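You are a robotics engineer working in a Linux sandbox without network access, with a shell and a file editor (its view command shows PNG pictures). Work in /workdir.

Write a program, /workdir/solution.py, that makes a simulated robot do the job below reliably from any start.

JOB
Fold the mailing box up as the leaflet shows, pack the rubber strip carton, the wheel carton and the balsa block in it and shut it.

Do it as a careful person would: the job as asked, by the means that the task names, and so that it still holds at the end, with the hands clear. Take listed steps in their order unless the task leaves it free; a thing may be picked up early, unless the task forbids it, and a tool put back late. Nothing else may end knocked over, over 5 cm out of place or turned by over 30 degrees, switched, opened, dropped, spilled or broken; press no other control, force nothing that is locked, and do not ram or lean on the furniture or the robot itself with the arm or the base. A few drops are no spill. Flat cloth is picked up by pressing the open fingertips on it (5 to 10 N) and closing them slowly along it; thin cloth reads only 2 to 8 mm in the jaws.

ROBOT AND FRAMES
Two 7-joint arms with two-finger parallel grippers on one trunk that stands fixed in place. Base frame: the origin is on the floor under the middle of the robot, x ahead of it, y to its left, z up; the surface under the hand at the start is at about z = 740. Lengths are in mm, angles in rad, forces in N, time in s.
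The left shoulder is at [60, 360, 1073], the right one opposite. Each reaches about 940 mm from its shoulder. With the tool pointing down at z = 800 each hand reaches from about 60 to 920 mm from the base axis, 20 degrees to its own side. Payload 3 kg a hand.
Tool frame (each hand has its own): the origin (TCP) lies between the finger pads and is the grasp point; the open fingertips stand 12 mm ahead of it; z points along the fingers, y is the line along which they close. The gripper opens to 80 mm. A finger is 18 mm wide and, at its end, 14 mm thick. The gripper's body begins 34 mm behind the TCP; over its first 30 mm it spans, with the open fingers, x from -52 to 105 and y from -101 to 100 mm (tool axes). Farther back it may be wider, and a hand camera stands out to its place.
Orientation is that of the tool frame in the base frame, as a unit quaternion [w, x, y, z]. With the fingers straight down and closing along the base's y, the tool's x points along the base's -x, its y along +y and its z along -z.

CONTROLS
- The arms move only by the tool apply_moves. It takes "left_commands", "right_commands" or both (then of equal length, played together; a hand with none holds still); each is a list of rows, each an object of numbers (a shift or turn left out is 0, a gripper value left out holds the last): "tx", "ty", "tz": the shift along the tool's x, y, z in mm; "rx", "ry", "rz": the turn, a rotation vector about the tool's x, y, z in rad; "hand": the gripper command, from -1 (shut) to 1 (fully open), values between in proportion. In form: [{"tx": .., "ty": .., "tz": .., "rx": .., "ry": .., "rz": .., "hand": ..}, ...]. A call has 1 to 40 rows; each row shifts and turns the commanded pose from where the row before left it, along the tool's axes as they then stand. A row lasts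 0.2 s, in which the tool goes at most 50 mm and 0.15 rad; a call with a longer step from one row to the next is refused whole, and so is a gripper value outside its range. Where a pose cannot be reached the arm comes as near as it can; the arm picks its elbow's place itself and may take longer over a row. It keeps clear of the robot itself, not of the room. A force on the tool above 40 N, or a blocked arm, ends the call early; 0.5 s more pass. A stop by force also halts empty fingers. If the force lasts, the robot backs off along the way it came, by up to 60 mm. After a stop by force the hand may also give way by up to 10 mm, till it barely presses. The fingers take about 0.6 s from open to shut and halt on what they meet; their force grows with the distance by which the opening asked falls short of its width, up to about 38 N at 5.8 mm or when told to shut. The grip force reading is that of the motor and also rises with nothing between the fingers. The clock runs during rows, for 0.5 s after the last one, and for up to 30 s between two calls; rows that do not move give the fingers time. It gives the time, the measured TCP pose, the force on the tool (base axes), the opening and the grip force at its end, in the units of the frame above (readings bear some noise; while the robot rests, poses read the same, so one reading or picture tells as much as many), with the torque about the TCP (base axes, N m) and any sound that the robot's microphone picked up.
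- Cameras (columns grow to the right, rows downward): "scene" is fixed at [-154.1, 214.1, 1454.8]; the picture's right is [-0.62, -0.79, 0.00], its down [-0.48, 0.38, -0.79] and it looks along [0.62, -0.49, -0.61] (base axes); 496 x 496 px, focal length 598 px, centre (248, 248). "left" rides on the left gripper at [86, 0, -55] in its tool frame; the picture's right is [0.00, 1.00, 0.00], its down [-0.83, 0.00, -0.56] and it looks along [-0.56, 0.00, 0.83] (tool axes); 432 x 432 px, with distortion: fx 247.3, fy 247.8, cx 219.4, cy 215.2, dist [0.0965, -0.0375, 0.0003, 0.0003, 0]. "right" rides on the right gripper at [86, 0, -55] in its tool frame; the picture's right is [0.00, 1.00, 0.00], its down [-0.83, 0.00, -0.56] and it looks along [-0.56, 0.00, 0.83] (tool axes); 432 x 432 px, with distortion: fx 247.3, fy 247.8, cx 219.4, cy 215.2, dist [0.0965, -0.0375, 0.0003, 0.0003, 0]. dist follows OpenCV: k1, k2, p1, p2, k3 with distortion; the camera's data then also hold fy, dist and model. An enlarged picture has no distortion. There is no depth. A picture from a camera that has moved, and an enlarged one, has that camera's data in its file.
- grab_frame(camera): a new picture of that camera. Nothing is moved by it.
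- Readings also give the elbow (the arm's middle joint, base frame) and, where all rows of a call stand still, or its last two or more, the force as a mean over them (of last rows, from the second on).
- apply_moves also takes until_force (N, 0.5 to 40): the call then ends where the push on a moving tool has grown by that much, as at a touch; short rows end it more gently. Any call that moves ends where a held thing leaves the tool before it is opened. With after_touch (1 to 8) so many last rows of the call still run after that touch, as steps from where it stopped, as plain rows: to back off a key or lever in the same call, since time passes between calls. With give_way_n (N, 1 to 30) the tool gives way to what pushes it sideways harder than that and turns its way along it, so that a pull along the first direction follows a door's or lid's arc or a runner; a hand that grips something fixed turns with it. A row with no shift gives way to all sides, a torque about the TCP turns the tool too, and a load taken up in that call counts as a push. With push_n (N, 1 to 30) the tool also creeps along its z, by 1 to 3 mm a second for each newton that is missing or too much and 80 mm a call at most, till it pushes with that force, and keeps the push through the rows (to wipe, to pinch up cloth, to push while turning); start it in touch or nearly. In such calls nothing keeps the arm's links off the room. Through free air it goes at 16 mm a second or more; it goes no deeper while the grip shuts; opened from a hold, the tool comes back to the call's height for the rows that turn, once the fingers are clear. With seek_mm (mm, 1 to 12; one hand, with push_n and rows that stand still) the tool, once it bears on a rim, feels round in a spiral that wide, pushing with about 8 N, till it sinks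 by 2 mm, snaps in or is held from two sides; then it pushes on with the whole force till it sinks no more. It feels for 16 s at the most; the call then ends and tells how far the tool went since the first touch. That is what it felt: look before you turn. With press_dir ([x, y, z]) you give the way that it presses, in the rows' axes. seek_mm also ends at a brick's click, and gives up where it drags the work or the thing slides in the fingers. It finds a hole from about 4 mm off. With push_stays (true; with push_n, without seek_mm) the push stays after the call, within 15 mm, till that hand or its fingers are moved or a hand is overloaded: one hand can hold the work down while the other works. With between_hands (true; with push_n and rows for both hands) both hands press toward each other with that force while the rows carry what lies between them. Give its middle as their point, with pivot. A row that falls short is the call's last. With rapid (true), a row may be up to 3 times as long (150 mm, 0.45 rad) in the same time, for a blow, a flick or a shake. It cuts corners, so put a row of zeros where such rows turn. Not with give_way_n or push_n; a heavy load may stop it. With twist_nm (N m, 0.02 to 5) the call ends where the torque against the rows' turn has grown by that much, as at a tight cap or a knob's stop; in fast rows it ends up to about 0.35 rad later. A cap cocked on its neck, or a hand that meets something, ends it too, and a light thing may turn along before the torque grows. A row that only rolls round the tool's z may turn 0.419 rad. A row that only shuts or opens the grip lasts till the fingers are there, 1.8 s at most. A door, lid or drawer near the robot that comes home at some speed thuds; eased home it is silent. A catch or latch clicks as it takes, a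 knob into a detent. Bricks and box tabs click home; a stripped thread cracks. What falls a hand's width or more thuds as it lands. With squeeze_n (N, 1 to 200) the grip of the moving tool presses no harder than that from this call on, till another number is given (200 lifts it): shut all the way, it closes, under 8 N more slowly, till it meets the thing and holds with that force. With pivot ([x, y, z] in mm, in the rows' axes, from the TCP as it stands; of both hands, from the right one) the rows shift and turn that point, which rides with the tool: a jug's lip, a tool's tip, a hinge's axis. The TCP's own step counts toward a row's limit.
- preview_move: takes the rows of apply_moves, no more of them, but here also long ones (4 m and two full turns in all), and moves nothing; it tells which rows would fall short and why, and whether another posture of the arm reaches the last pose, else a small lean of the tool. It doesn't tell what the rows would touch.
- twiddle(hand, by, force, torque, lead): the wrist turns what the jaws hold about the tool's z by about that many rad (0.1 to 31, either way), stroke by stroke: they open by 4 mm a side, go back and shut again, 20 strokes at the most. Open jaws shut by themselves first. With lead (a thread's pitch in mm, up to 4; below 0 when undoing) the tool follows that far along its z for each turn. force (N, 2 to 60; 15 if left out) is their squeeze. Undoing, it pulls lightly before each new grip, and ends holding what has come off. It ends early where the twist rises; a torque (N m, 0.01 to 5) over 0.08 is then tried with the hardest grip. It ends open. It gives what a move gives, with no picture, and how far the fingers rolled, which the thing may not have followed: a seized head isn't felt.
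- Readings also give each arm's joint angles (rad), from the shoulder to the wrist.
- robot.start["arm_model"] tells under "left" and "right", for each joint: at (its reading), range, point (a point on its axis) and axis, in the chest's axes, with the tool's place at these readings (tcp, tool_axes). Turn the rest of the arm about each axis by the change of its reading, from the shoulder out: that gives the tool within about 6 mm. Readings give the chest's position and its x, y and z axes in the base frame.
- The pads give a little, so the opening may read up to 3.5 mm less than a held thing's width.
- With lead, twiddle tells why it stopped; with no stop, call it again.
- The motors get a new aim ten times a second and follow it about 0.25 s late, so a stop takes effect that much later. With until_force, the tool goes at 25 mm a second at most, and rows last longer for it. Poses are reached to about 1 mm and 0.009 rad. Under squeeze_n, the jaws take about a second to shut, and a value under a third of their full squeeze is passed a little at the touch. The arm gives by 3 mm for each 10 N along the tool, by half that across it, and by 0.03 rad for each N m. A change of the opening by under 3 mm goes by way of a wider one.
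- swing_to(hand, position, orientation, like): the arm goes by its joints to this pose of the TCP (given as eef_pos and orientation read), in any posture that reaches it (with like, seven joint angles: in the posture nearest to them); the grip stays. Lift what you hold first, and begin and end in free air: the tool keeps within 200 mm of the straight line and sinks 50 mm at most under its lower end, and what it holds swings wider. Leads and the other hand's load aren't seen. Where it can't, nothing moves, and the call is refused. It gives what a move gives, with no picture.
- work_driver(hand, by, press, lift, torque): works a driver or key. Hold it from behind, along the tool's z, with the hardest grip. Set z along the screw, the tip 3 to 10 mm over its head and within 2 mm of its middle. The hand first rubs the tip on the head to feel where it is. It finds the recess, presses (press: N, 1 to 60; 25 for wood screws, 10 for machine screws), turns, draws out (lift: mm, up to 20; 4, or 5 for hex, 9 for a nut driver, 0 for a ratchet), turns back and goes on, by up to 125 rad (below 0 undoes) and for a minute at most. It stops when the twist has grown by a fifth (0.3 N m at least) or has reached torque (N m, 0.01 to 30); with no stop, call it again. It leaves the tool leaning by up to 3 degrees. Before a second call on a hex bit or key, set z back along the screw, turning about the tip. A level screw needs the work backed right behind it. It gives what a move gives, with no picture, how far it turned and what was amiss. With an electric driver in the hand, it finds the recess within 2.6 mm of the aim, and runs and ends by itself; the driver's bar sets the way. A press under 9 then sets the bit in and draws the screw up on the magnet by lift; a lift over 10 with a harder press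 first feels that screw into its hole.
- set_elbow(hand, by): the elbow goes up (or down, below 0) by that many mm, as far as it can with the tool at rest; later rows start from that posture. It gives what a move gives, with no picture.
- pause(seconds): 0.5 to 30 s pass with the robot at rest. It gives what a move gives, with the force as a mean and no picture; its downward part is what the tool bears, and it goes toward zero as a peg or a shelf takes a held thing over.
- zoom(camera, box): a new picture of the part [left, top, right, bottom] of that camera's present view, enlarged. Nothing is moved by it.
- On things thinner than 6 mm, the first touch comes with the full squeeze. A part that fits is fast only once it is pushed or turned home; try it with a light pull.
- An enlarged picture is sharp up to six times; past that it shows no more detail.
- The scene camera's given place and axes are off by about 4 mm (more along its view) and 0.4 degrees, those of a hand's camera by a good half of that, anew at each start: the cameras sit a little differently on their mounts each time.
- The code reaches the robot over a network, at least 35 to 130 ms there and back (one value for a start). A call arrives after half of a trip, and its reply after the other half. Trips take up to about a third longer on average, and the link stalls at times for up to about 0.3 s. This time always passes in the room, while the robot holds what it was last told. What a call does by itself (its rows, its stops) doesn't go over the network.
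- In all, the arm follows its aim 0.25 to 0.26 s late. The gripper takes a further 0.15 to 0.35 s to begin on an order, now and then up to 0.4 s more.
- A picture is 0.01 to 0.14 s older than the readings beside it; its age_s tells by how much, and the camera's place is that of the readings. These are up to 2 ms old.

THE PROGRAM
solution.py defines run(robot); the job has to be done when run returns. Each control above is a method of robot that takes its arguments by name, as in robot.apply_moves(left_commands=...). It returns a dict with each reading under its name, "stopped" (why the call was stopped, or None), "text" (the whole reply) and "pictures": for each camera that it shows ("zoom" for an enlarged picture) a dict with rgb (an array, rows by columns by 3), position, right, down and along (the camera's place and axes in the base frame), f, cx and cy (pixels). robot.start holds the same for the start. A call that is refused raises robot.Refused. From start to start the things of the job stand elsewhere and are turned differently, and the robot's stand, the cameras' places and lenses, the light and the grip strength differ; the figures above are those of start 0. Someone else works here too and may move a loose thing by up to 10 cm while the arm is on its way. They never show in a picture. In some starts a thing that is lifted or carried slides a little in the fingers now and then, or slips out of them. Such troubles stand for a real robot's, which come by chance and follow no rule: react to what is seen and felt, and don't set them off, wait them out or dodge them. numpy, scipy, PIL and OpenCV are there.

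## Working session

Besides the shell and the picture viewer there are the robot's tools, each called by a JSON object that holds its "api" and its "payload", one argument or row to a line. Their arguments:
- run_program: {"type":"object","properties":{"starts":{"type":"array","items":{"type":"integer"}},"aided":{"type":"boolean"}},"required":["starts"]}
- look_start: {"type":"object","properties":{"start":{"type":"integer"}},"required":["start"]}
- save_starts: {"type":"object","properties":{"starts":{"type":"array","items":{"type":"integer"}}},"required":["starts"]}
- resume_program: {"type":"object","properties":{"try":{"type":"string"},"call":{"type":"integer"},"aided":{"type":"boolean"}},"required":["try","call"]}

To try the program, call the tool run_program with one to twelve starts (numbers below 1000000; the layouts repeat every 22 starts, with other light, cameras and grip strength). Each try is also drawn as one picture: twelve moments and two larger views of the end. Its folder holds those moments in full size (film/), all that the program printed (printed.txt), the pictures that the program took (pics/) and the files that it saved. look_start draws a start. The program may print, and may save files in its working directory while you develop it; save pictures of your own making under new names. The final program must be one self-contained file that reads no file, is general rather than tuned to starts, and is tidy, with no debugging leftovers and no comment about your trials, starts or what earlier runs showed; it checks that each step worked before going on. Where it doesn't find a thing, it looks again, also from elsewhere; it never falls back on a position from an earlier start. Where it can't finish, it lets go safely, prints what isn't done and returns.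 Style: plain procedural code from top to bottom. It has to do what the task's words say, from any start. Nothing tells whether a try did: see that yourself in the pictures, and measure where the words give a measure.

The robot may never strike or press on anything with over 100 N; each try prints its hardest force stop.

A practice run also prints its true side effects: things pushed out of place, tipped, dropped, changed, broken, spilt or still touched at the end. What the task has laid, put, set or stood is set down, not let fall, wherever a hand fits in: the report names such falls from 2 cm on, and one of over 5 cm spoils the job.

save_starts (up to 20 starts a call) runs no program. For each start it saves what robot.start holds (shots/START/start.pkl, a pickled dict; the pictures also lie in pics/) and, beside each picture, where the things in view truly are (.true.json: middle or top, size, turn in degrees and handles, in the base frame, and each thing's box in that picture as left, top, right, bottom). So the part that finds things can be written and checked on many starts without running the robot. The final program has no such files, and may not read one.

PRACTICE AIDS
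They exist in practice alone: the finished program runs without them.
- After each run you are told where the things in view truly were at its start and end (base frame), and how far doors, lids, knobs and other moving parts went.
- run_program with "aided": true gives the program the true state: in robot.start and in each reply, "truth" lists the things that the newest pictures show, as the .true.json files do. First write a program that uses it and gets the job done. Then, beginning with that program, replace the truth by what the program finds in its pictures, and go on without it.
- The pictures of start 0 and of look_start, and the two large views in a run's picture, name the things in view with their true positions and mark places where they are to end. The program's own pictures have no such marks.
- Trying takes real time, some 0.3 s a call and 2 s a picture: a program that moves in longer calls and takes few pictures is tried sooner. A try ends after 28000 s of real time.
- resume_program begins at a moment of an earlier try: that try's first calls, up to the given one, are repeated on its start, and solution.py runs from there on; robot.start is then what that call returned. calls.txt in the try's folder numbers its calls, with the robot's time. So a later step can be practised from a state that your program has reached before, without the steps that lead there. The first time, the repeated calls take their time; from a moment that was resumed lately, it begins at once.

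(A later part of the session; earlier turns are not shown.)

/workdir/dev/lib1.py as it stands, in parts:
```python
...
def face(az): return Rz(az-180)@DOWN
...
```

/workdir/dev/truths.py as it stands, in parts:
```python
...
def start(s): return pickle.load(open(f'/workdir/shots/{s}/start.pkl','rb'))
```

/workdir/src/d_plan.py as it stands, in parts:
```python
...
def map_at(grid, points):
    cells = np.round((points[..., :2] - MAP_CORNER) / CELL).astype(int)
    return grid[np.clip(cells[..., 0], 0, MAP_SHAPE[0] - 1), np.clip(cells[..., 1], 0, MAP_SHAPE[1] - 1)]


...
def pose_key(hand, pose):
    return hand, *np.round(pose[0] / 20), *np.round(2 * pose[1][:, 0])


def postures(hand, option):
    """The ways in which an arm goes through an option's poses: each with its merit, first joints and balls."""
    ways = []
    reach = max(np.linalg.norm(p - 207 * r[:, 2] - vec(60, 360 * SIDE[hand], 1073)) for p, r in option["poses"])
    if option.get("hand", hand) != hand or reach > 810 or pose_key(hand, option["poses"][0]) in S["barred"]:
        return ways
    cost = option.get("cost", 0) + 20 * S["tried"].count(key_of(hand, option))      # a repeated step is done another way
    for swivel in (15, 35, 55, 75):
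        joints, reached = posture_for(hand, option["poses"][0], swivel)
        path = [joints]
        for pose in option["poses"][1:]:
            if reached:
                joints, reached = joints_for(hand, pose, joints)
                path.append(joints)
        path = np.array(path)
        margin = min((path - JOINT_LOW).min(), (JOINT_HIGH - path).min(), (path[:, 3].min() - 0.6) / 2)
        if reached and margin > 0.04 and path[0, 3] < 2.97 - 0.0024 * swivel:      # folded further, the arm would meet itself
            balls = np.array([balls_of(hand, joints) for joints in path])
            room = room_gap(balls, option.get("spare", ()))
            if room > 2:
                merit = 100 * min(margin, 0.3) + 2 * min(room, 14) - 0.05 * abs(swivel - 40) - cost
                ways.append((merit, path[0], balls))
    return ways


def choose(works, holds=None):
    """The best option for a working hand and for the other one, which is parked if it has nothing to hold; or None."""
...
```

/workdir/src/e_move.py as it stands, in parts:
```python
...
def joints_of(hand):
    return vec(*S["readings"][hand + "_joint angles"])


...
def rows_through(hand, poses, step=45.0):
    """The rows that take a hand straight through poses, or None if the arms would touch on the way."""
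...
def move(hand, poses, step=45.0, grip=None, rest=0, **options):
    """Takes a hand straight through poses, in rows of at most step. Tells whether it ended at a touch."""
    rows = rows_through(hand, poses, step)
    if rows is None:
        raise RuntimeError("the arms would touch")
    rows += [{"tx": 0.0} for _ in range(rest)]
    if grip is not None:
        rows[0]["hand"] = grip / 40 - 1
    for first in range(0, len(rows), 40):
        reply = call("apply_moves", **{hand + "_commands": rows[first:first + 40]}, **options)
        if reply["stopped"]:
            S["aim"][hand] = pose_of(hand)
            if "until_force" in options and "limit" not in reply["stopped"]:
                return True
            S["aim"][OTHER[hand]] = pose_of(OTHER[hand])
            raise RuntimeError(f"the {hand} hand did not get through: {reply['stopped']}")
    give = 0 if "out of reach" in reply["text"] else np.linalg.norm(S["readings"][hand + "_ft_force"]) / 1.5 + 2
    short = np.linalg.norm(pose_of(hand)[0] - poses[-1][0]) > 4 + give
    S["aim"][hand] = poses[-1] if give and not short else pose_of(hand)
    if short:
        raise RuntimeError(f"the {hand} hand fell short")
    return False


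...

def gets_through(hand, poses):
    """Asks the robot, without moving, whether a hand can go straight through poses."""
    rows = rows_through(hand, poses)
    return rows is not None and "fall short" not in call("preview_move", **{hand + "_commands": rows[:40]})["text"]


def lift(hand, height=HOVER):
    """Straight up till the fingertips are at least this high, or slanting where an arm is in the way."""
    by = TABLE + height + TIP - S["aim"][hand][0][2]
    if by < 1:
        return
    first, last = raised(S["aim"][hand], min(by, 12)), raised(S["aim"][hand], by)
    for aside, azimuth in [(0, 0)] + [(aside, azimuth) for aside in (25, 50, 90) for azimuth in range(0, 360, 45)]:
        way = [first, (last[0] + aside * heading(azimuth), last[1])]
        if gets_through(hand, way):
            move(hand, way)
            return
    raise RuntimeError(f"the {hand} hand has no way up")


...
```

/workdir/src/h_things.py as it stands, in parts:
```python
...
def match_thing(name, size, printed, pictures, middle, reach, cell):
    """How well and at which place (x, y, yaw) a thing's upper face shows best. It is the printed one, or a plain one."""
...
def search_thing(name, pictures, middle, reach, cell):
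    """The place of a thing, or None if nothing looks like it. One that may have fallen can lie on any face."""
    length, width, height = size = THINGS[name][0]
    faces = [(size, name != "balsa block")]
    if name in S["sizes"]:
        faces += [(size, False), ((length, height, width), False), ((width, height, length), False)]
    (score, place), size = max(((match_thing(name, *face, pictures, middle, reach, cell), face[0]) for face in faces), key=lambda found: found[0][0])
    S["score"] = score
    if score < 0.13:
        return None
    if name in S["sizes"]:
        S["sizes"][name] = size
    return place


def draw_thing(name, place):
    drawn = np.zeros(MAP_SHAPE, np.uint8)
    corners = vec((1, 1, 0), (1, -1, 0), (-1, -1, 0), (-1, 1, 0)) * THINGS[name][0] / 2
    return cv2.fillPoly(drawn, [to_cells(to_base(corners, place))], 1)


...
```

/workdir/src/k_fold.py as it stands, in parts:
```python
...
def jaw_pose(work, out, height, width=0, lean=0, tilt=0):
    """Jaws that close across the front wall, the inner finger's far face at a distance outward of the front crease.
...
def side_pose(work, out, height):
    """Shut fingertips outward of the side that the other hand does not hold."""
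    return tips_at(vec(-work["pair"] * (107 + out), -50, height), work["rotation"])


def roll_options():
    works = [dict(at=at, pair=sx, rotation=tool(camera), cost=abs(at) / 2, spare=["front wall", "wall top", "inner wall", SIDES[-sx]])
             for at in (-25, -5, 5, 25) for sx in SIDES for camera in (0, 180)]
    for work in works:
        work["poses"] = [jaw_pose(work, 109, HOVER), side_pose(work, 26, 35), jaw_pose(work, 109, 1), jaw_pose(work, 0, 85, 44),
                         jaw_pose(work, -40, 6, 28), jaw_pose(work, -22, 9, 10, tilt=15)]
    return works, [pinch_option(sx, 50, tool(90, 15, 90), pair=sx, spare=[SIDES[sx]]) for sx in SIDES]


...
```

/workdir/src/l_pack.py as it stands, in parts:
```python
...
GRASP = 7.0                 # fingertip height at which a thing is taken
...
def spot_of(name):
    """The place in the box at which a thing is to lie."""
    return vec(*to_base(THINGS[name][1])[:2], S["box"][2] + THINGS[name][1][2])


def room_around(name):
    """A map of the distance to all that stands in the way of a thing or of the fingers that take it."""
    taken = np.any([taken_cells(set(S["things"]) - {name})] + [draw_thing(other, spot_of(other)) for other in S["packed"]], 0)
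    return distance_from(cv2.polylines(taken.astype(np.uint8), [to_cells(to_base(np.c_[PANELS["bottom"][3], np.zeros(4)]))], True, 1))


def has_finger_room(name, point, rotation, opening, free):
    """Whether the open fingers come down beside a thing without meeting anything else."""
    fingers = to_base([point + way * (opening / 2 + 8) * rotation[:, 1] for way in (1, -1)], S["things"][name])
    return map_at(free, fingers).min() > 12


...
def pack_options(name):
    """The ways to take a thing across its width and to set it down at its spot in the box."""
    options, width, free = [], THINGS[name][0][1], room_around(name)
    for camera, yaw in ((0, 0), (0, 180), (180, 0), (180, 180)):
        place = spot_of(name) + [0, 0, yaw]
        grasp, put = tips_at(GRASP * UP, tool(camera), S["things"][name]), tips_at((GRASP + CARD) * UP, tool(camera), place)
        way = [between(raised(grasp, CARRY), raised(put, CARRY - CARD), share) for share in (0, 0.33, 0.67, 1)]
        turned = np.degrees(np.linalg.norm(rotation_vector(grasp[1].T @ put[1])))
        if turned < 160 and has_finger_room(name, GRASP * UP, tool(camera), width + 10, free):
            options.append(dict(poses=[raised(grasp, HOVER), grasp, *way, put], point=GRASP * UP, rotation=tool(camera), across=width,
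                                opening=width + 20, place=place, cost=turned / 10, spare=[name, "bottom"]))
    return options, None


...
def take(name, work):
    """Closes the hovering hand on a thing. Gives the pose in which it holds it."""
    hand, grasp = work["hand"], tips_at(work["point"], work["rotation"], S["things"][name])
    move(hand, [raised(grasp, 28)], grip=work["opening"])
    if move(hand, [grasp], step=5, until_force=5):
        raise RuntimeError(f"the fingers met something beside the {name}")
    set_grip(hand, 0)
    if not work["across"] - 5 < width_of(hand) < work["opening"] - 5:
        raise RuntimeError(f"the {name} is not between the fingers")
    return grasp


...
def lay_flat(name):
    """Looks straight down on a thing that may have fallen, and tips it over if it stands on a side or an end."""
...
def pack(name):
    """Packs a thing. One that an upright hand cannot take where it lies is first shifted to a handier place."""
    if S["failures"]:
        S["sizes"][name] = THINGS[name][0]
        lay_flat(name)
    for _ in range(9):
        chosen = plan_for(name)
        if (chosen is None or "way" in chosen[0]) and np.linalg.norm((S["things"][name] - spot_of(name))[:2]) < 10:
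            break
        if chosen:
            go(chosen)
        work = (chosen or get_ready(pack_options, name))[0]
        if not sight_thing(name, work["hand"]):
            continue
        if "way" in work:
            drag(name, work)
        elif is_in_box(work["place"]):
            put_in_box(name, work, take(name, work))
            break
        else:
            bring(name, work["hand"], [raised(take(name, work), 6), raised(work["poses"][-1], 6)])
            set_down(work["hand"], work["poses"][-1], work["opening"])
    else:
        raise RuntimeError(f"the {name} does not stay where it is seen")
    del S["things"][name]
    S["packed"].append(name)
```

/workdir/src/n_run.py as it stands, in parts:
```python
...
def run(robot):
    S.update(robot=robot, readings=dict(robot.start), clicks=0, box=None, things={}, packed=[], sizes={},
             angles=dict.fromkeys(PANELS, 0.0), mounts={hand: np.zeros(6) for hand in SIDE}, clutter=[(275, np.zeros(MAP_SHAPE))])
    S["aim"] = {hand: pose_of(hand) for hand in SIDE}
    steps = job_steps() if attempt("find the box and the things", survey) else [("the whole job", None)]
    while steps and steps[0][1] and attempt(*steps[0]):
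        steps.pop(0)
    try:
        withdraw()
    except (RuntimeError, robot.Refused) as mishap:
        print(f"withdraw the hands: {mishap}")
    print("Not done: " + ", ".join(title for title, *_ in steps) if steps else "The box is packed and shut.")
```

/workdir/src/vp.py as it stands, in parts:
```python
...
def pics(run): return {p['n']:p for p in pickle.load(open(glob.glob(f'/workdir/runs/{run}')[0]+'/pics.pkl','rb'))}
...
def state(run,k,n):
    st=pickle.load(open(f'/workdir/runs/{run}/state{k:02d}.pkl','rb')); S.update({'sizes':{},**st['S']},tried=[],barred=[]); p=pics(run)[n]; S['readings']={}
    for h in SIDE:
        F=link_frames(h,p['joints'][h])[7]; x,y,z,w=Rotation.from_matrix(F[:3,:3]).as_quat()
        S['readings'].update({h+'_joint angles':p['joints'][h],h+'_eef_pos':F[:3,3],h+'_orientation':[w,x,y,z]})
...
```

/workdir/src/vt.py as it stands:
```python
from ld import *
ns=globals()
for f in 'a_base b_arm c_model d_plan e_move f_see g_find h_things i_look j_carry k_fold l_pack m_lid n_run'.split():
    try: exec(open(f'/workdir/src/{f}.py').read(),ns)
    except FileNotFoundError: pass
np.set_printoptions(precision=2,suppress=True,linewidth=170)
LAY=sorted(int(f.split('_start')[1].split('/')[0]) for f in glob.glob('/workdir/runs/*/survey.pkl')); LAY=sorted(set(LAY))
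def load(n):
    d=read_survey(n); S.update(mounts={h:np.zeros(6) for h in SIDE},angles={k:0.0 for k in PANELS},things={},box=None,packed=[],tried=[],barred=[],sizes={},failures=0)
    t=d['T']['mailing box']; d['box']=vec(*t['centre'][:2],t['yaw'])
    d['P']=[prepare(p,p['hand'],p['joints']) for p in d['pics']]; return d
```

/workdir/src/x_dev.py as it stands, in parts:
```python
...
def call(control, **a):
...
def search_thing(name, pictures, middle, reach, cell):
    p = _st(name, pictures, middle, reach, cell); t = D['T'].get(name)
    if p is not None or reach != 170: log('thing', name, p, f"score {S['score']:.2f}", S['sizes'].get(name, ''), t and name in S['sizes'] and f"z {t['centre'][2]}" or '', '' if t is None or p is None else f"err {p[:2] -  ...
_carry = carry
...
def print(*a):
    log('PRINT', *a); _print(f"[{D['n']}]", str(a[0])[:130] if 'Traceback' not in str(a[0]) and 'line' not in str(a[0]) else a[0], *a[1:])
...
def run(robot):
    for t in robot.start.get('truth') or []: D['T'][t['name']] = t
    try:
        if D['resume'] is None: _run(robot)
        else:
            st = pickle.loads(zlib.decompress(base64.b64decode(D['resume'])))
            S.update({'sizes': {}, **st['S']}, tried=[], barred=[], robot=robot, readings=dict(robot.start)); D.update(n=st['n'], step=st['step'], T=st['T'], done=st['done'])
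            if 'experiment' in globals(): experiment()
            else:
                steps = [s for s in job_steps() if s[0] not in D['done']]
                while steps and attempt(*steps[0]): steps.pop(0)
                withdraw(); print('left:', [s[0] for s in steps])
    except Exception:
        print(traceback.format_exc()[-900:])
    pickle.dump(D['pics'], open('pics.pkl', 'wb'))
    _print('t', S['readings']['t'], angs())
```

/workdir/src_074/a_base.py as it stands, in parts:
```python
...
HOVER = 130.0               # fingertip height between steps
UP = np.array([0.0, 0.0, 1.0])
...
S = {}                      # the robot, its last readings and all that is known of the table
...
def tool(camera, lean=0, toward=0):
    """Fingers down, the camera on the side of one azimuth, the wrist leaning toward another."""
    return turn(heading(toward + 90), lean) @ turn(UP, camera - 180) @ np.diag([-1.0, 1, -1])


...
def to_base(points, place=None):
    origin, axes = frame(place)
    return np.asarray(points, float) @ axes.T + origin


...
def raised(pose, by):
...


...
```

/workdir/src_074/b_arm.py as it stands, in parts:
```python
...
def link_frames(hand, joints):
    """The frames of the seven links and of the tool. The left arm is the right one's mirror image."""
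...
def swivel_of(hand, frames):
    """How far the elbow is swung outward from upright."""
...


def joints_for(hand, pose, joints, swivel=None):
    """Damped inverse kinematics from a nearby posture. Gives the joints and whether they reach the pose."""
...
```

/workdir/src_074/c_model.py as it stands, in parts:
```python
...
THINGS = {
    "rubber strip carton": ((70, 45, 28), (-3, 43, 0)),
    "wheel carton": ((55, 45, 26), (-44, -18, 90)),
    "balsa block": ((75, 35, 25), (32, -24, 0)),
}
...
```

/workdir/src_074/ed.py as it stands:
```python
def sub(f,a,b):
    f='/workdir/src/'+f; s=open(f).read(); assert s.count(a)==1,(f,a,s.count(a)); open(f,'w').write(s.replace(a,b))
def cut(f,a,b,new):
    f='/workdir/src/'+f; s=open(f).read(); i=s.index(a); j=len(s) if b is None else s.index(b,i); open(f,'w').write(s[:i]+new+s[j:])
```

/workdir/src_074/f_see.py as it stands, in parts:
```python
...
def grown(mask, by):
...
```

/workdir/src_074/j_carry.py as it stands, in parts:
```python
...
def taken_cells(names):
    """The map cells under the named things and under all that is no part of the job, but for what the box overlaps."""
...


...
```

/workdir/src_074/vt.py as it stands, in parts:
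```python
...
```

View /tmp/a.png

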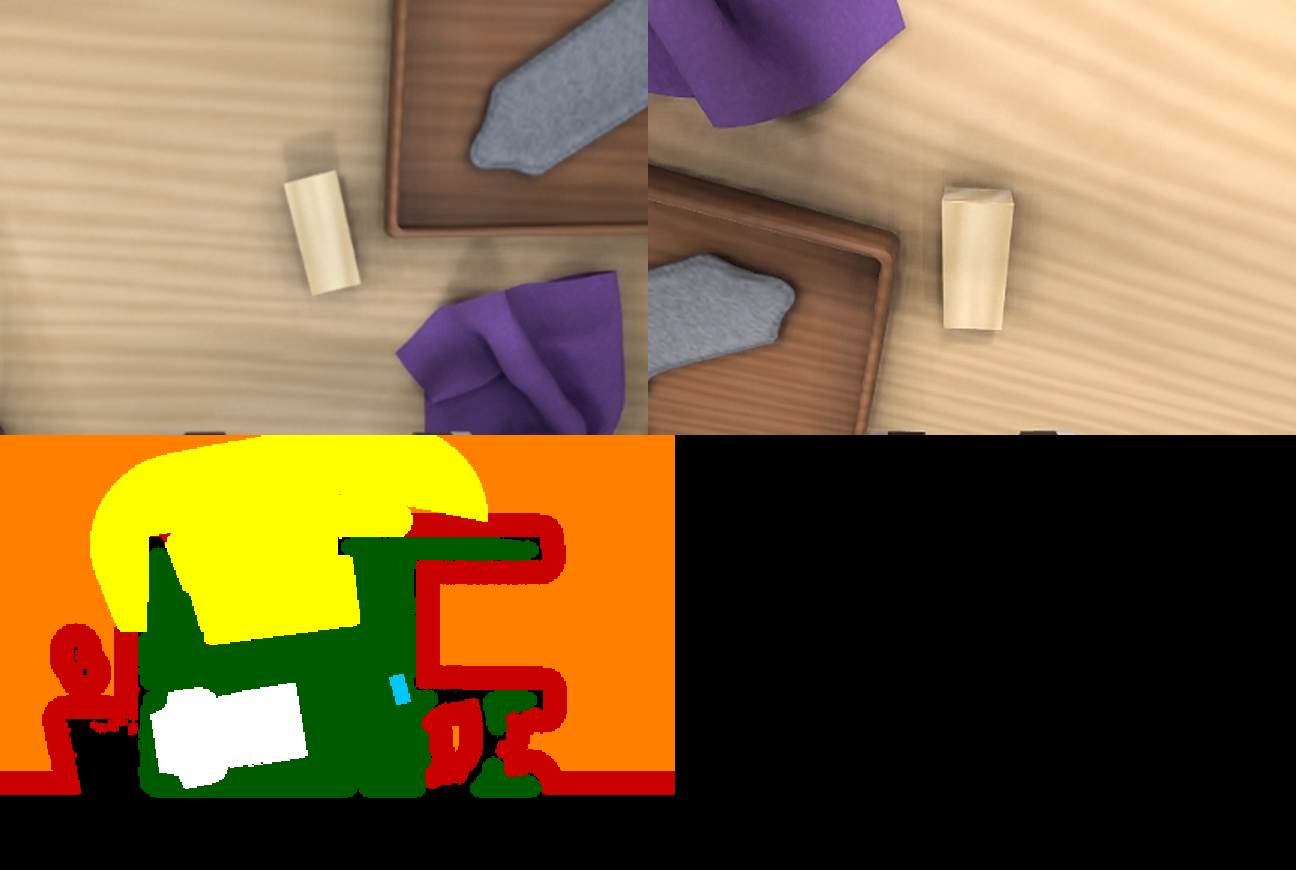

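```bash
cd /workdir/src; ./lg 079_start56 250 292 | cut -c1-200; cat > /tmp/v2.py <<'E'
exec(open('/workdir/src/vp.py').read().split("if __name__")[0])
A=pics('079_start56'); state('079_start56',7,197)
print(S['box'], S['readings']['right_joint angles'], swivel_of('right',link_frames('right',joints_of('right'))))
S['failures']=0
w,h=choose(*roll_options()); j=w['joints']
for p in w['poses']:
    j,ok=joints_for('right',p,j); print(p[0],j,ok,np.linalg.norm(link_frames('right',j)[5,:3,3]-[60,-360,1073]))
j=joints_of('right')
for p in [side_pose(w,26,85),side_pose(w,26,56),side_pose(w,26,35)]:
    j,ok=joints_for('right',p,j); print(p[0],j,ok,np.linalg.norm(link_frames('right',j)[5,:3,3]-[60,-360,1073]))
E
python3 /tmp/v2.py; ls ../runs/079_start56; grep -h "joint 4 at its end" ../runs/0[67]*/log.txt | cut -c1-170 | awk '{$1="";$2="";print}' | sort | uniq -c | sort -rn | head; python3 -c "
import pickle; s=pickle.load(open('/workdir/shots/0/start.pkl','rb')); print([ (j['range']) for j in s['arm_model']['right']['joints']] if 'joints' in s['arm_model']['right'] else s['arm_model']['right'])"
```

```text
250 SHORT right hand out of reach, approached as far as the arm can: row 1 (row 1: joint 4 at its end (1 is at the shoulder); short by 9.0 mm and 0.0 rad)
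250 r [-133 -49 59] F [0 0 0] w 0 | o [1 1 -1] | LS82 RS83 LF87 RF88 LB96 RB96 | [0 1] yaw 0
252 l [97 52 130] F [0 0 1] w 16 | o [1 0 0] | | [0 1] yaw 0
254 r [-133 -50 129] F [1 0 0] w 0 | o [1 0 0] | | [0 1] yaw 0
254 go l0@0,45 r-
257 fit 0.94 (226, 241) moved [-0.4 -1.2 -0.1] [0.5 1.6] yaw -0.1
257 go r180@-25 l90@96,50
261 fit 0.84 (138, 164) moved [-0.1 0.8 -0.] [0.2 0.8] yaw -0.1
262 l [96 49 73] F [-1 0 1] w 43 | o [0 0 -1] | | [0 1] yaw 0
263 l [97 50 23] F [0 0 0] w 43 | o [0 0 0] | | [0 1] yaw 0
264 l [97 50 23] F [0 0 0] w 3 | o [0 0 0] | RS90 | [0 -1] yaw 0
265 l [97 49 23] F [1 4 8] w 3 | o [-1 0 0] | | [0 -1] yaw 0
266 l [97 50 23] F [0 2 16] w 3 | o [0 0 0] | | [0 -1] yaw 0
267 l [97 49 23] F [0 -1 17] w 3 | o [0 0 0] | | [0 -1] yaw 0
268 l [97 49 23] F [0 -1 19] w 3 | o [-1 0 0] | | [0 -1] yaw 0
270 SHORT right hand out of reach, approached as far as the arm can: row 7 (row 7: joint 4 at its end (1 is at the shoulder); short by 21.0 mm and 0.0 rad)
270 r [-134 -50 57] F [0 1 1] w 0 | o [1 1 18] | | [0 -1] yaw 0
270 PRINT roll in the front wall: the right hand fell short
271 l [97 49 23] F [-1 0 0] w 17 | o [1 0 0] | RS83 | [0 -1] yaw 0
273 r [-134 -51 129] F [0 0 0] w 0 | o [0 0 0] | | [0 -1] yaw 0
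275 l [97 52 130] F [0 -1 -1] w 17 | o [1 1 0] | | [0 -1] yaw 0
275 go r-90@0,45 l-
278 fit 0.93 (154, 166) moved [1.1 -1.2 0.5] [0.2 1.] yaw -0.6
278 go r0@-25 l90@96,50
282 fit 0.77 (122, 158) moved [0.1 0.1 0.4] [0.1 1.] yaw -0.9
283 l [97 50 72] F [0 0 0] w 43 | o [0 0 1] | | [0 1] yaw -1
284 l [96 50 23] F [0 0 0] w 43 | o [0 0 -1] | | [0 1] yaw -1
285 l [96 50 23] F [0 0 0] w 2 | o [0 1 0] | RS90 | [0 0] yaw 0
286 l [96 49 23] F [0 2 10] w 2 | o [0 -1 1] | | [0 0] yaw 0
287 l [96 49 23] F [1 3 16] w 2 | o [0 -1 0] | | [0 0] yaw 0
288 l [96 49 23] F [1 -1 19] w 2 | o [0 0 0] | | [0 0] yaw 0
290 SHORT right hand out of reach, approached as far as the arm can: row 7 (row 7: joint 4 at its end (1 is at the shoulder); short by 21.0 mm and 0.0 rad)
290 r [-134 -50 56] F [0 1 1] w 0 | o [0 -1 19] | | [0 0] yaw 0
290 PRINT roll in the front wall: the right hand fell short
291 l [96 49 23] F [0 0 0] w 17 | o [0 0 0] | RS83 | [0 0] yaw 0
292 SHORT right hand would fall short: row 1 (row 1: joint 4 at its end (1 is at the shoulder); short by 9.0 mm and 0.0 rad; another posture of the arm reaches the last p
[ 435.22 -239.73   30.32] [-1.6   0.62  1.4   2.46 -0.92  0.81 -3.17] 35.09985465388968
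[ 515.25 -426.12  882.3 ] [-1.61  0.62  1.4   2.46 -0.93  0.8  -3.17] True 393.5019588062991
[ 345.65 -350.03  787.3 ] [-1.47  0.42  1.12  2.89 -1.43  0.38 -2.65] True 260.84961198472786
[ 515.25 -426.12  753.3 ] [-1.22  0.8   0.91  2.36 -1.28  0.63 -2.96] True 423.148915981503
[ 471.33 -351.02  837.3 ] [-1.43  0.56  1.28  2.6  -1.04  0.64 -2.93] True 351.2848380074621
[ 447.1  -309.58  758.3 ] [-1.03  0.66  0.9   2.57 -1.35  0.51 -2.6 ] True 362.2957139045248
[ 448.9  -318.96  760.88] [-1.06  0.66  0.79  2.56 -1.9   0.25 -2.21] True 364.9203787048309
[ 345.65 -350.03  837.3 ] [-2.03  0.49  1.71  2.98 -1.15  0.54 -2.88] True 231.78713998109004
[ 345.65 -350.03  808.3 ] [-1.68  0.32  1.37  2.95 -1.2   0.34 -2.82] True 241.78095326503754
[ 345.65 -350.03  787.3 ] [-1.34  0.33  1.01  2.9  -1.35  0.29 -2.68] True 257.9092118918929
calls.txt
film
film.png
log.txt
pics
pics.pkl
printed.txt
solution.py
state01.pkl
state02.pkl
state03.pkl
state04.pkl
state05.pkl
state06.pkl
state07.pkl
state08.pkl
survey.pkl
    181   SHORT right hand would fall short: row 1 (row 1: joint 4 at its end (1 is at the shoulder); short by 9.0 mm and 0.0 rad; another posture of the arm reaches the
     48   SHORT right hand would fall short: row 1, 2, 3 (row 1: joint 4 at its end (1 is at the shoulder); short by 9.0 mm and 0.0 rad; another posture of the arm reach
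     36   SHORT right hand would fall short: row 1, 2, 3, 4 (row 1: joint 4 at its end (1 is at the shoulder); short by 9.0 mm and 0.0 rad; another posture of the arm re
     24   SHORT right hand would fall short: row 1, 3 (row 1: joint 4 at its end (1 is at the shoulder); short by 9.0 mm and 0.0 rad; another posture of the arm reaches
      3   SHORT right hand out of reach, approached as far as the arm can: row 7 (row 7: joint 4 at its end (1 is at the shoulder); short by 21.0 mm and 0.0 rad)
      1   SHORT right hand out of reach, approached as far as the arm can: row 7 (row 7: joint 4 at its end (1 is at the shoulder); short by 25.0 mm and 0.0 rad)
      1   SHORT right hand out of reach, approached as far as the arm can: row 7 (row 7: joint 4 at its end (1 is at the shoulder); short by 24.0 mm and 0.0 rad)
      1   SHORT right hand out of reach, approached as far as the arm can: row 7 (row 7: joint 4 at its end (1 is at the shoulder); short by 22.0 mm and 0.0 rad)
      1   SHORT right hand out of reach, approached as far as the arm can: row 1 (row 1: joint 4 at its end (1 is at the shoulder); short by 9.0 mm and 0.0 rad)
{'at': [-0.42848, -0.46949, -0.01466, 2.53125, -0.00768, 1.08018, -0.43843], 'range': [[-2.86234, 2.86234], [-1.72788, 1.72788], [-2.86234, 2.86234], [0.10472, 3.03687], [-2.86234, 2.86234], [-0.57596, 3.12414], [-3.64774, 2.07694]], 'point': [[60.0, -360.0, 0.0], [60.0, -360.0, 0.0], [-70.0, -300.6, 281.8], [-3.6, -332.3, 319.1], [338.0, -493.0, 210.8], [338.0, -493.0, 210.8], [417.6, -530.3, 103.8]], 'axis': [[0.0, 0.0, 1.0], [0.4156, 0.9096, 0.0], [-0.4115, 0.188, 0.8918], [0.4274, 0.904, 0.0067], [0.7986, -0.3741, -0.4715], [0.4242, 0.9056, -0.0001], [-0.0003, 0.0001, -1.0]], 'slides': [False, False, False, False, False, False, False], 'tcp':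 [417.6, -530.3, 3.8], 'tool_axes': [[-1.0, -0.0003, 0.0003], [-0.0003, 1.0, 0.0001], [-0.0003, 0.0001, -1.0]]}
```

```bash
cd /workdir/src; ./lg 079_start40 22 38; echo; ./lg 079_start48 318 360 | grep -v " F \["; echo;  ./lg 079_start44 190 205| grep -v " F \["; for r in ../runs/079_*; do echo $r $(grep -c CARRY $r/log.txt) $(grep -c REFUSED $r/log.txt) $(grep -c SHORT $r/log.txt); done
```

```text
25 fit 0.83 (97, 117) moved [0.7 1.1 -0.1] [0.5 -1.3] yaw 0.6
26 r [12 -52 6] F [0 0 0] w 44 | o [-1 0 0] | | [0 -1] yaw 1
27 r [13 -52 3] F [-1 0 3] w 44 | o [0 0 1] | | [0 -1] yaw 1
28 r [13 -52 3] F [-3 -1 16] w 44 | o [0 0 1] | | [0 -1] yaw 1
29 r [13 -52 3] F [1 -2 19] w 44 | o [-1 0 0] | | [0 -1] yaw 1
30 l [-170 63 4] F [1 0 0] w 0 | o [2 -2 18] | | [0 -1] yaw 1
31 l [-164 62 3] F [0 0 0] w 0 | o [1 -2 18] | | [0 -1] yaw 1
32 l [-158 62 0] F [-1 0 0] w 0 | o [1 -2 18] | | [0 -1] yaw 1
33 l [-154 61 1] F [-2 -1 0] w 0 | o [0 -2 17] | | [0 -1] yaw 1
34 l [-153 62 1] F [-7 2 1] w 0 | o [2 -2 17] | | [2 -1] yaw 1
35 STOP apply_moves stopped in row 2 (right hand): the force on the tool passed its limit at 40 N (the readings are from after the
35 l [-152 62 1] F [0 0 0] w 0 | o [1 0 -1] | | [5 -1] yaw 0
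35 PRINT fold up the left side: the left hand did not get through: stopped in row 2 (right hand): the force on the tool passed its limit at 40 N (the readings are from af
37 r [13 -53 130] F [0 0 -2] w 44 | o [1 0 -1] | | [5 -1] yaw 0

319 thing balsa block [334. -656. 128.] score 0.60 err [-1. 0.] 1
325 STOP apply_moves stopped in row 7 (right hand): the force on the tool changed by as much as was asked; the commanded pose now l
329 go l-90@0,120 r-
332 fit 0.99 (145, 147) moved [0. 0.2 -0.] [-0.6 0.7] yaw -0.3
332 thing balsa block [427.2 -281.1 20.] score 0.90 err [-0.8 -0.1] 0
332 done pack the balsa block cpu 1 LS90 RS89 LF90 RF90 LB94 RB94 FW89 WT81 IW98 [-0.6 0.7] yaw -0.3
332 ===== 11 crease the left wing
332 PRINT crease the left wing: no posture of the arms reaches there
332 go l-90@0,120 r-
333 fit 0.99 (145, 147) moved [0. 0.1 -0.] [-0.7 0.6] yaw -0.3
333 CARRY [388.9 -269.3 20.3] [450. -330. 10.]
333 go r-90@96,28 l-
336 fit 0.98 (40, 41) moved [-0.7 0.1 -0.1] [-0. 0.2] yaw -0.2
343 go l0@0,120 r-
348 fit 0.99 (181, 183) moved [-0.1 -0.3 -0.] [-1. -0.5] yaw 0.0
348 go l90@243 r-90@49,168
353 fit 0.85 (85, 100) moved [-0.8 0.4 0.4] [-0.3 -1.] yaw -0.4

190 go l-90@0,45 r-
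193 fit 0.85 (128, 151) moved [1.4 -0.4 0.6] [-0.5 0.9] yaw 0.2
193 angle right back ear 94.0 score 0.11 | LS77 RS80 LF87 RF87 LB95 RB95
193 done fold in the right back ear cpu 2 LS77 RS80 LF87 RF87 LB95 RB95 [-0.5 0.9] yaw 0.2
193 ===== 7 roll in the front wall
193 go r180@25 l90@-96,50
197 fit 0 (69, 144) moved [0. 0. 0.] [-0.5 0.9] yaw 0.2
197 PRINT roll in the front wall: the box is not where it was
197 go l-90@0,45 r-
200 fit 0.82 (138, 168) moved [0. 0.1 -0.] [-0.5 0.9] yaw 0.2
200 go r0@25 l90@-96,50
204 fit 0.54 (76, 140) moved [0.5 -0.9 -0.2] [-0.5 1.9] yaw 0.4
../runs/079_start32 3 0 0
../runs/079_start37 3 0 0
../runs/079_start40 2 0 0
../runs/079_start42 2 0 0
../runs/079_start44 4 0 0
../runs/079_start48 4 0 0
../runs/079_start50 6 0 0
../runs/079_start52 2 0 0
../runs/079_start55 3 0 0
../runs/079_start56 2 0 295
../runs/079_start60 3 0 0
../runs/079_start61 3 0 0
```

```bash
cd /workdir/src; cat dry.py dry.sh; cat > /tmp/e1.py <<'E'
exec(open('ed.py').read())
sub('d_plan.py',"path[0, 3] < 2.97","path[:, 3].max() < 2.97")
sub('k_fold.py','''[jaw_pose(work, 109, HOVER), side_pose(work, 26, 35), jaw_pose(work, 109, 1), jaw_pose(work, 0, 85, 44),
                         jaw_pose(work, -40, 6, 28), jaw_pose(work, -22, 9, 10, tilt=15)]''','''[jaw_pose(work, 109, HOVER), side_pose(work, 26, 85), side_pose(work, 26, 35), jaw_pose(work, 109, 1),
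                         jaw_pose(work, 0, 85, 44), jaw_pose(work, -40, 6, 28), jaw_pose(work, -22, 9, 10, tilt=15)]''')
sub('e_move.py','''def gets_through(hand, poses):
    """Asks the robot, without moving, whether a hand can go straight through poses."""
    rows = rows_through(hand, poses)
    return rows is not None and "fall short" not in call("preview_move", **{hand + "_commands": rows[:40]})["text"]
''','''def gets_through(hand, poses, all_the_way=True):
    """Asks the robot, without moving, whether a hand can go straight through poses, or at least ends at the last."""
    rows = rows_through(hand, poses)
    if rows is None:
        return False
    text = call("preview_move", **{hand + "_commands": rows[:40]})["text"]
    return "fall short" not in text or not all_the_way and f" {len(rows)} (row" not in text
''')
sub('e_move.py',"if gets_through(hand, way):","if gets_through(hand, way, all_the_way=not aside):")
sub('h_things.py','''    """The place of a thing, or None if nothing looks like it. One that may have fallen can lie on any face."""
    length, width, height = size = THINGS[name][0]
    faces = [(size, name != "balsa block")]
    if name in S["sizes"]:
        faces += [(size, False), ((length, height, width), False), ((width, height, length), False)]
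    (score, place), size = max(((match_thing(name, *face, pictures, middle, reach, cell), face[0]) for face in faces), key=lambda found: found[0][0])
    S["score"] = score
    if score < 0.13:
        return None
    if name in S["sizes"]:
        S["sizes"][name] = size
    return place
''','''    """The place of a thing, or None if nothing looks like it. One that may have fallen can show other faces than its top."""
    length, width, height = size = THINGS[name][0]
    faces = [(size, name != "balsa block"), (size, False), ((length, height, width), False), ((width, height, length), False)]
    found = [(*match_thing(name, *face, pictures, middle, reach, cell), face[0]) for face in faces[:S["faces"][name]]]
    score, place, S["sizes"][name] = max(found, key=lambda match: match[0])
    S["score"] = score
    return place if score >= 0.13 else None
''')
sub('l_pack.py','''    taken = np.any([taken_cells(set(S["things"]) - {name})] + [draw_thing(other, spot_of(other)) for other in S["packed"]], 0)
''','''    taken = [taken_cells(set(S["things"]) - {name}), grown(taken_cells([]), 8)] + [draw_thing(other, spot_of(other)) for other in S["packed"]]
''')
sub('l_pack.py',"cv2.polylines(taken.astype(np.uint8)","cv2.polylines(np.any(taken, 0).astype(np.uint8)")
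sub('l_pack.py','''def has_finger_room(name, point, rotation, opening, free):
    """Whether the open fingers come down beside a thing without meeting anything else."""
    fingers = to_base([point + way * (opening / 2 + 8) * rotation[:, 1] for way in (1, -1)], S["things"][name])
    return map_at(free, fingers).min() > 12
''','''def fingers_beside(name, point, rotation, opening):
    return to_base([point + way * (opening / 2 + 8) * rotation[:, 1] for way in (1, -1)], S["things"][name])


def has_finger_room(fingers, free):
    """Whether fingers come down there without meeting anything that has been seen, or felt more than once."""
    return map_at(free, fingers).min() > 12 and sum(np.linalg.norm(fingers - bump, axis=1).min() < 14 for bump in S["bumps"]) < 3
''')
sub('l_pack.py','''        if turned < 160 and has_finger_room(name, GRASP * UP, tool(camera), width + 10, free):
            options.append(dict(poses=[raised(grasp, HOVER), grasp, *way, put], point=GRASP * UP, rotation=tool(camera), across=width,
                                opening=width + 20, place=place, cost=turned / 10, spare=[name, "bottom"]))
''','''        openings = [width + more for more in (10, 20) if has_finger_room(fingers_beside(name, GRASP * UP, tool(camera), width + more), free)]
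        if turned < 160 and openings:
            options.append(dict(poses=[raised(grasp, HOVER), grasp, *way, put], point=GRASP * UP, rotation=tool(camera), across=width,
                                opening=openings[-1], place=place, cost=turned / 10, spare=[name, "bottom"]))
''')
sub('l_pack.py',"has_finger_room(name, point, rotation, opening, free)","has_finger_room(fingers_beside(name, point, rotation, opening), free)")
sub('l_pack.py','''        raise RuntimeError(f"the fingers met something beside the {name}")''','''        S["bumps"] += list(fingers_beside(name, work["point"], work["rotation"], work["opening"]))
        raise RuntimeError(f"the fingers met something beside the {name}")''')
sub('l_pack.py','''        S["sizes"][name] = THINGS[name][0]
        lay_flat(name)
''','''        S["faces"][name] = 4
        lay_flat(name)
        S["faces"][name] = 2
''')
sub('n_run.py',"packed=[], sizes={},","packed=[], faces=dict.fromkeys(THINGS, 1), sizes={}, bumps=[],")
sub('x_dev.py',"{'sizes': {}, **st['S']}","{'bumps': [], 'faces': dict.fromkeys(THINGS, 1), **st['S']}")
sub('x_dev.py',"S['sizes'].get(name, ''), t and name in S['sizes'] and","S['faces'][name] > 1 and S['sizes'][name] or '', t and S['faces'][name] > 1 and")
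for f in ('vp.py','vt.py','dry.py'):
    s=open(f).read().replace("sizes={}","sizes={},bumps=[],faces=dict.fromkeys(THINGS,1)").replace("{'sizes':{},","{'bumps':[],'faces':dict.fromkeys(THINGS,1),"); open(f,'w').write(s)
E
python3 /tmp/e1.py; grep -n "sizes" *.py | cut -c1-150; nproc
```

```text
import sys,time; sys.path.insert(0,'/workdir/src')
exec(open('/workdir/src/vt.py').read())
sys.path.insert(0,'/workdir/dev'); from truths import truth
def go(c):
    if c is None: raise RuntimeError('infeasible')
def carry(way,place): print('\n    carry',way[0]['hand'][0],way[0]['sx'],place,end=' '); S['box']=place
def sight_thing(*a): return True
def set_down(*a): pass
def put_in_box(*a): pass
def take(name,w): S['w']=w; return w['poses'][1]
def bring(name,hand,poses): w=S['w']; print('\n    shift',S['things'][name],w['place'],short(w),'lean %.0f'%np.degrees(np.arccos(-w['rotation'][2,2])),end=' '); S['things'][name]=w['place']
def drag(name,w): print('\n    drag',S['things'][name],w['way'],short(w),'lean %.0f'%np.degrees(np.arccos(-w['rotation'][2,2])),end=' '); S['things'][name]=S['things'][name]+0.7*w['way']
def short(o): return o['hand'][0]+str(round(np.degrees(np.arctan2(*o['rotation'][1::-1,0]))))+(f"@{o['at']}" if 'at' in o else '')+(f"@{o['point'][1]:.0f}" if 'point' in o else '') if 'rotation' in o else '-'
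for n in [int(a) for a in sys.argv[1:]] or LAY:
    d=load(n); S['box']=d['box']; t0=time.time()
    for name in THINGS:
        t=d['T'].get(name) or truth(n)[name]; S['things'][name]=vec(*t['centre'][:2],t['yaw'])
    map_table(d['P']); print('\n==',n,S['box'],end=' ')
    for title,step,*a in job_steps():
        f={stand_up:fold_options,roll_front_wall:roll_options,pack:pack_options,shut_lid:lid_options}[step]
        if f is None: continue
        if step is pack:
            try: pack(*a); print(a[0][:2],end=' | ')
            except RuntimeError: print('\n    FAIL',title,S['things'].pop(a[0]),end=' '); S['packed'].append(a[0])
            continue
        try: w,h=get_ready(f,*a[:1]); print(''.join(x[0] for x in title.split()[-3:] if x not in('the','up','in')),short(w),short(h),end=' | ')
        except RuntimeError: print('\n    FAIL',title,S['things'].get(a[0]) if a else '',end=' ')
        if step is stand_up: S['angles'][a[0]]=a[2]+2
        if step is pack: del S['things'][a[0]]; S['packed'].append(a[0])
        if step is roll_front_wall: S["angles"].update({"front wall": 89.0, "wall top": 87.0, "inner wall": 94.0})
    print(round(time.time()-t0),'s',flush=True)
cd /workdir/src; export OMP_NUM_THREADS=1 OPENBLAS_NUM_THREADS=1; (python3 dry.py $1 > /tmp/d1.txt 2>&1 &  python3 dry.py $2 > /tmp/d2.txt 2>&1; wait); cat /tmp/d1.txt /tmp/d2.txt
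h_things.py:67:    score, place, S["sizes"][name] = max(found, key=lambda match: match[0])
l_pack.py:91:        edge = S["sizes"][name][1] / 2 - 11 + half_width(tool(camera), heading(90))
l_pack.py:92:        arc = [tips_at(vec(0, ahead * (edge + on), S["sizes"][name][2] - down), tool(camera), place)
l_pack.py:94:        options.append(dict(poses=[raised(arc[0], HOVER - S["sizes"][name][2]), *arc], rotation=tool(camera), spare=[name, "bottom"]))
l_pack.py:195:        if S["sizes"][name] == THINGS[name][0]:
l_pack.py:200:        if not move(hand, [raised(arc[0], THINGS[name][0][2] + 7 - S["sizes"][name][2])], step=4, until_force=2):
n_run.py:39:    S.update(robot=robot, readings=dict(robot.start), clicks=0, box=None, things={}, packed=[], faces=dict.fromkeys(THINGS, 1), sizes={}, 
vp.py:6:    S.update(mounts=p['mounts'],angles=dict(p['angles']),things=dict(p['things']),box=None if p['box'] is None else p['box'].copy(),packed=[],
vt.py:9:    d=read_survey(n); S.update(mounts={h:np.zeros(6) for h in SIDE},angles={k:0.0 for k in PANELS},things={},box=None,packed=[],tried=[],barre
x_dev.py:52:    if p is not None or reach != 170: log('thing', name, p, f"score {S['score']:.2f}", S['faces'][name] > 1 and S['sizes'][name] or '', t 
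2
```

```bash
cd /workdir/src; time sh dry.sh "44 48 50 56 55 52 2 3 5 9 1" "32 40 42 7 13 14 37 60 17 19 21" | grep -v "^$" | cut -c1-60 | awk '/^==/{printf "\n%s",$0; next} /carry/{printf " c"; next} /FAIL/{printf " %s",$0; next} /shift/{printf " s"; next} /drag/{printf " d";next} {print}'
```

```text
== 44 [ 507. -232.   -5.] ls l90@62 r-90@-52 |  c c c s c c
== 48 [ 387. -299.    9.] rs r180@-62 l90@58 |  c c c     FAIL pack the wheel carton [ 345. -527.  -77.] ba |  c c c c
== 50 [ 459. -314.    6.] ls l90@62 r-90@-52 | rs r180@-62 l c c c c c c c
== 56 [ 489. -255.   20.] rs l90@62 r-90@-52 |  c c c c c c
== 55 [481. 175.  -1.] ls r-90@-62 l90@52 |  c c c c s c c c c
== 52 [570. 191.  15.] ls r-90@-62 l90@52 | rs l90@62 r-90@- c c
== 2 [524. 206.  15.] ls r-90@-62 l90@52 | rs l90@62 r-90@-5 s c c
== 3 [547.  98.  34.] rs l90@62 r-90@-52 |  c c c
== 5 [510. 196. -17.] ls r-90@-62 l90@52 | rs r180@-62 l90@5 c c
== 9 [555. 170.  -6.] ls r-90@-62 l90@52 |  c c
== 1 [621.  83.  15.] ls r-90@-62 l90@52 | rs l180@62 r-90@- c s s c
== 32 [ 545. -247.    6.] ls l90@62 r-90@-52 |  c c c
== 40 [ 481. -321.  -12.] ls l90@62 r-90@-52 | rs r-90@-62 l c c c
== 42 [ 564. -282.    1.] ls l90@62 r-90@-52 |  c s c
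== 7 [571.  80.  27.] ls r-90@-62 l90@52 | rs l90@62 r-90@-5 d s c
== 13 [544. 217.  75.] ls r-90@-62 l90@52 | rs l90@62 r-90@- c s s c
== 14 [584. 175.  35.] ls r-90@-62 l90@52 |  c s s c
== 37 [576. 118.  67.] ls r-90@-62 l90@52 | rs l90@62 r-90@- c s s c c
== 60 [522. 160.  37.] ls r-90@-62 l90@52 | rs l90@62 r-90@- c s c c
== 17 [615. 152.  84.] ls r90@62 l-90@-58 | rs l90@62 r-90@- c d s s c c c
== 19 [595.  86.  78.] ls r-90@-62 l90@58 | rs l90@62 r-90@- c s s c c
== 21 [531. 131.  30.] ls r-90@-62 l90@52 | rs l180@62 r-90@ c d s s c
real	2m55.581s
user	5m12.107s
sys	0m0.378s
```

```bash
cd /workdir/src; grep -A14 "== 48" /tmp/d1.txt | cut -c1-200;  grep -A9 "== 50" /tmp/d1.txt | cut -c1-200; grep "CARRY\|=====\|^\[[0-9]* [0-9]*s\] go" ../runs/079_start48/log.txt | sed -n '/pack the rubber/,/crease the left/p' | cut -c1-100; cat why.py
```

```text
== 48 [ 387. -299.    9.] rs r180@-62 l90@58 | 
    carry r 1 [ 405. -300.  -10.] ls l90@62 r-90@-52 | 
    carry l -1 [ 420. -285.   30.] lfe r90 l90@148 | 
    carry l -1 [ 390. -300.    0.] rfe r180 l90@148 | lbe l90 r-90@-60 | rbe l90 r-90@-60 | fw r0@25 l90@50 | ru | 
    FAIL pack the wheel carton [ 345. -527.  -77.] ba | 
    carry l -1 [ 390. -300.  -30.] lw r-90@181 l90@245 | 
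    carry l -1 [ 390. -315.  -10.] rw r-90@181 l90@255 | 
    carry l -1 [ 405. -315.   10.] cf l180@-58 r0@185 | 
    carry l -1 [ 390. -315.  -10.] sl l90@125 r-90@25 | 21 s

== 50 [ 459. -314.    6.] ls l90@62 r-90@-52 | rs r180@-62 l90@58 | 
    carry l -1 [ 510. -330.   20.] lfe r-90 l90@148 | 
    carry l -1 [ 405. -330.   10.] rfe r-90 l90@148 | 
    carry r 1 [ 450. -330.   20.] lbe l-90 r-90@-60 | rbe l90 r-90@-60 | 
    carry r 1 [ 465. -330.   40.] fw r180@-25 l90@50 | ru | wh | ba | 
== 50 [ 459. -314.    6.] ls l90@62 r-90@-52 | rs r180@-62 l90@58 | 
    carry l -1 [ 510. -330.   20.] lfe r-90 l90@148 | 
    carry l -1 [ 405. -330.   10.] rfe r-90 l90@148 | 
    carry r 1 [ 450. -330.   20.] lbe l-90 r-90@-60 | rbe l90 r-90@-60 | 
    carry r 1 [ 465. -330.   40.] fw r180@-25 l90@50 | ru | wh | ba | 
    carry r 1 [ 435. -330.    0.] lw l90@243 r-90@152 | rw l90@243 r-90@152 | 
    carry r 1 [ 585. -285.   90.] cf l0@58 r180@185 | 
    carry r 1 [ 420. -330.   10.] sl l90@-125 r-90@-25 | 20 s

== 56 [ 489. -255.   20.] rs l90@62 r-90@-52 | 
[272 515s] ===== 8 pack the rubber strip carton
[272 515s] go r0@0,0 l-
[286 541s] go l-90@0,45 r-
[289 550s] ===== 9 pack the wheel carton
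[289 550s] go r-180@-4,0 l-
[300 573s] go r0@0,0 l-
[312 596s] go l-90@0,120 r-
[316 606s] ===== 10 pack the balsa block
[316 606s] go r0@0,0 l-
[329 632s] go l-90@0,120 r-
[332 639s] ===== 11 crease the left wing
import sys,time; sys.path.insert(0,'/workdir/src')
exec(open('/workdir/src/vt.py').read())
def bare():
    S.update(mounts={h:np.zeros(6) for h in SIDE},angles={k:0.0 for k in PANELS},things={},box=vec(480,-100,0),packed=[],folded={},clutter=[],table=np.full(MAP_SHAPE,99.))
def name(o): return str(round(np.degrees(np.arctan2(*o['rotation'][1::-1,0]))))+(f"@{o['at']}" if 'at' in o else '')+(f"@{o['point'][0]:.0f},{o['point'][1]:.0f}" if 'point' in o else '')
def why(works,holds):
    for h in SIDE:
        W=[(o,postures(h,o)) for o in works]; H=[(o,postures(OTHER[h],o)) for o in holds]
        print(' worker',h,[(name(o),round(max([w[0] for w in p],default=-99))) for o,p in W]); print('   holder',[(name(o),round(max([w[0] for w in p],default=-99))) for o,p in H])
        for o,p in W:
            if p: print('     ',name(o),[round(max([arm_gap(a[2][:,None],b[2]) for a in p for b in q],default=-99)) for _,q in H])
```

```bash
cd /workdir/src; cat > /tmp/e2.py <<'E'
exec(open('ed.py').read())
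sub('d_plan.py',"        if reached and margin > 0.04 and path[:, 3].max() < 2.97 - 0.0024 * swivel:      # folded further, the arm would meet itself\n",
"        folded = path[0, 3] > 2.97 - 0.0024 * swivel or path[:, 3].max() > 2.94        # so far that the arm would meet itself\n        if reached and margin > 0.04 and not folded:\n")
sub('d_plan.py','''reach > 810 or pose_key(hand, option["poses"][0]) in S["barred"]:''','''reach > 810 or any(pose_key(hand, pose) in S["barred"] for pose in option["poses"]):''')
sub('e_move.py','''    if short:
''','''    if short:
        S["barred"].append(pose_key(hand, poses[-1]))
''')
E
python3 /tmp/e2.py; time sh dry.sh "48 50 55" "56 44 17" | grep -v "^$" | cut -c1-60 | awk '/^==/{printf "\n%s",$0; next} /carry/{printf " c"; next} /FAIL/{printf " %s",$0; next} /shift/{printf " s"; next} /drag/{printf " d";next} {print}'; cat /tmp/d1.txt | cut -c1-170
```

```text
== 48 [ 387. -299.    9.] rs r180@-62 l90@58 |  c c c c c c
== 50 [ 459. -314.    6.] ls l90@62 r-90@-52 | rs r180@-62 l c c c c c c c
== 55 [481. 175.  -1.] ls r-90@-62 l90@52 |  c c c c s c c c c
== 56 [ 489. -255.   20.] rs l90@62 r-90@-52 |  c c c c c c
== 44 [ 507. -232.   -5.] ls l90@62 r-90@-52 |  c c c c
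== 17 [615. 152.  84.] ls r90@62 l-90@-58 | rs l90@62 r-90@- c d s s c c c
== 48 [ 387. -299.    9.] rs r180@-62 l90@58 | 
    carry r 1 [ 405. -300.  -10.] ls l90@62 r-90@-52 | 
    carry l -1 [ 420. -285.   30.] lfe r90 l90@148 | 
    carry l -1 [ 390. -300.    0.] rfe r180 l90@148 | lbe l90 r-90@-60 | rbe l90 r-90@-60 | fw r0@25 l90@50 | ru | 
    carry l -1 [ 420. -330.  -10.] wh | ba | lw l90@243 r-90@152 | 
    carry l -1 [ 390. -300.    0.] rw r-90@181 l90@255 | cf l180@-58 r0@185 | 
    carry l -1 [ 420. -330.    0.] sl l90@125 r-90@25 | 20 s

== 50 [ 459. -314.    6.] ls l90@62 r-90@-52 | rs r180@-62 l90@58 | 
    carry l -1 [ 510. -330.   20.] lfe r-90 l90@148 | 
    carry l -1 [ 405. -330.   10.] rfe r-90 l90@148 | 
    carry r 1 [ 450. -330.   20.] lbe l-90 r-90@-60 | rbe l90 r-90@-60 | 
    carry r 1 [ 465. -330.   40.] fw r180@-25 l90@50 | ru | wh | ba | 
    carry r 1 [ 435. -330.    0.] lw l90@243 r-90@152 | rw l90@243 r-90@152 | 
    carry r 1 [ 585. -285.   90.] cf l0@58 r180@185 | 
    carry r 1 [ 420. -330.   10.] sl l90@-125 r-90@-25 | 23 s

== 55 [481. 175.  -1.] ls r-90@-62 l90@52 | 
    carry r -1 [420. 165.  20.] rs l90@62 r-90@-52 | 
    carry l 1 [405. 210.  20.] lfe r-90 l90@60 | rfe r-90 l90@60 | 
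    carry l 1 [450. 180.   0.] lbe r-90 l90@245 | 
    carry l 1 [420. 165.  20.] rbe l90 r-90@-60 | fw r180@-25 l90@50 | ru | wh | 
    shift [ 542. -167.   14.] [ 542. -122.   14.] r150@2 lean 20 ba | 
    carry l 1 [420. -75. -10.] lw r-90@181 l90@245 | 
    carry l -1 [ 435. -105.   10.] rw r-90@181 l90@245 | 
    carry l -1 [420. -90. -10.] cf l180@-58 r0@185 | 
    carry l -1 [420.   0. -20.] sl l90@-125 r-90@-25 | 27 s
real	1m10.308s
user	2m1.892s
sys	0m0.310s
```

```bash
cd /workdir/src; ./mkd
```

```text
(no output)
```

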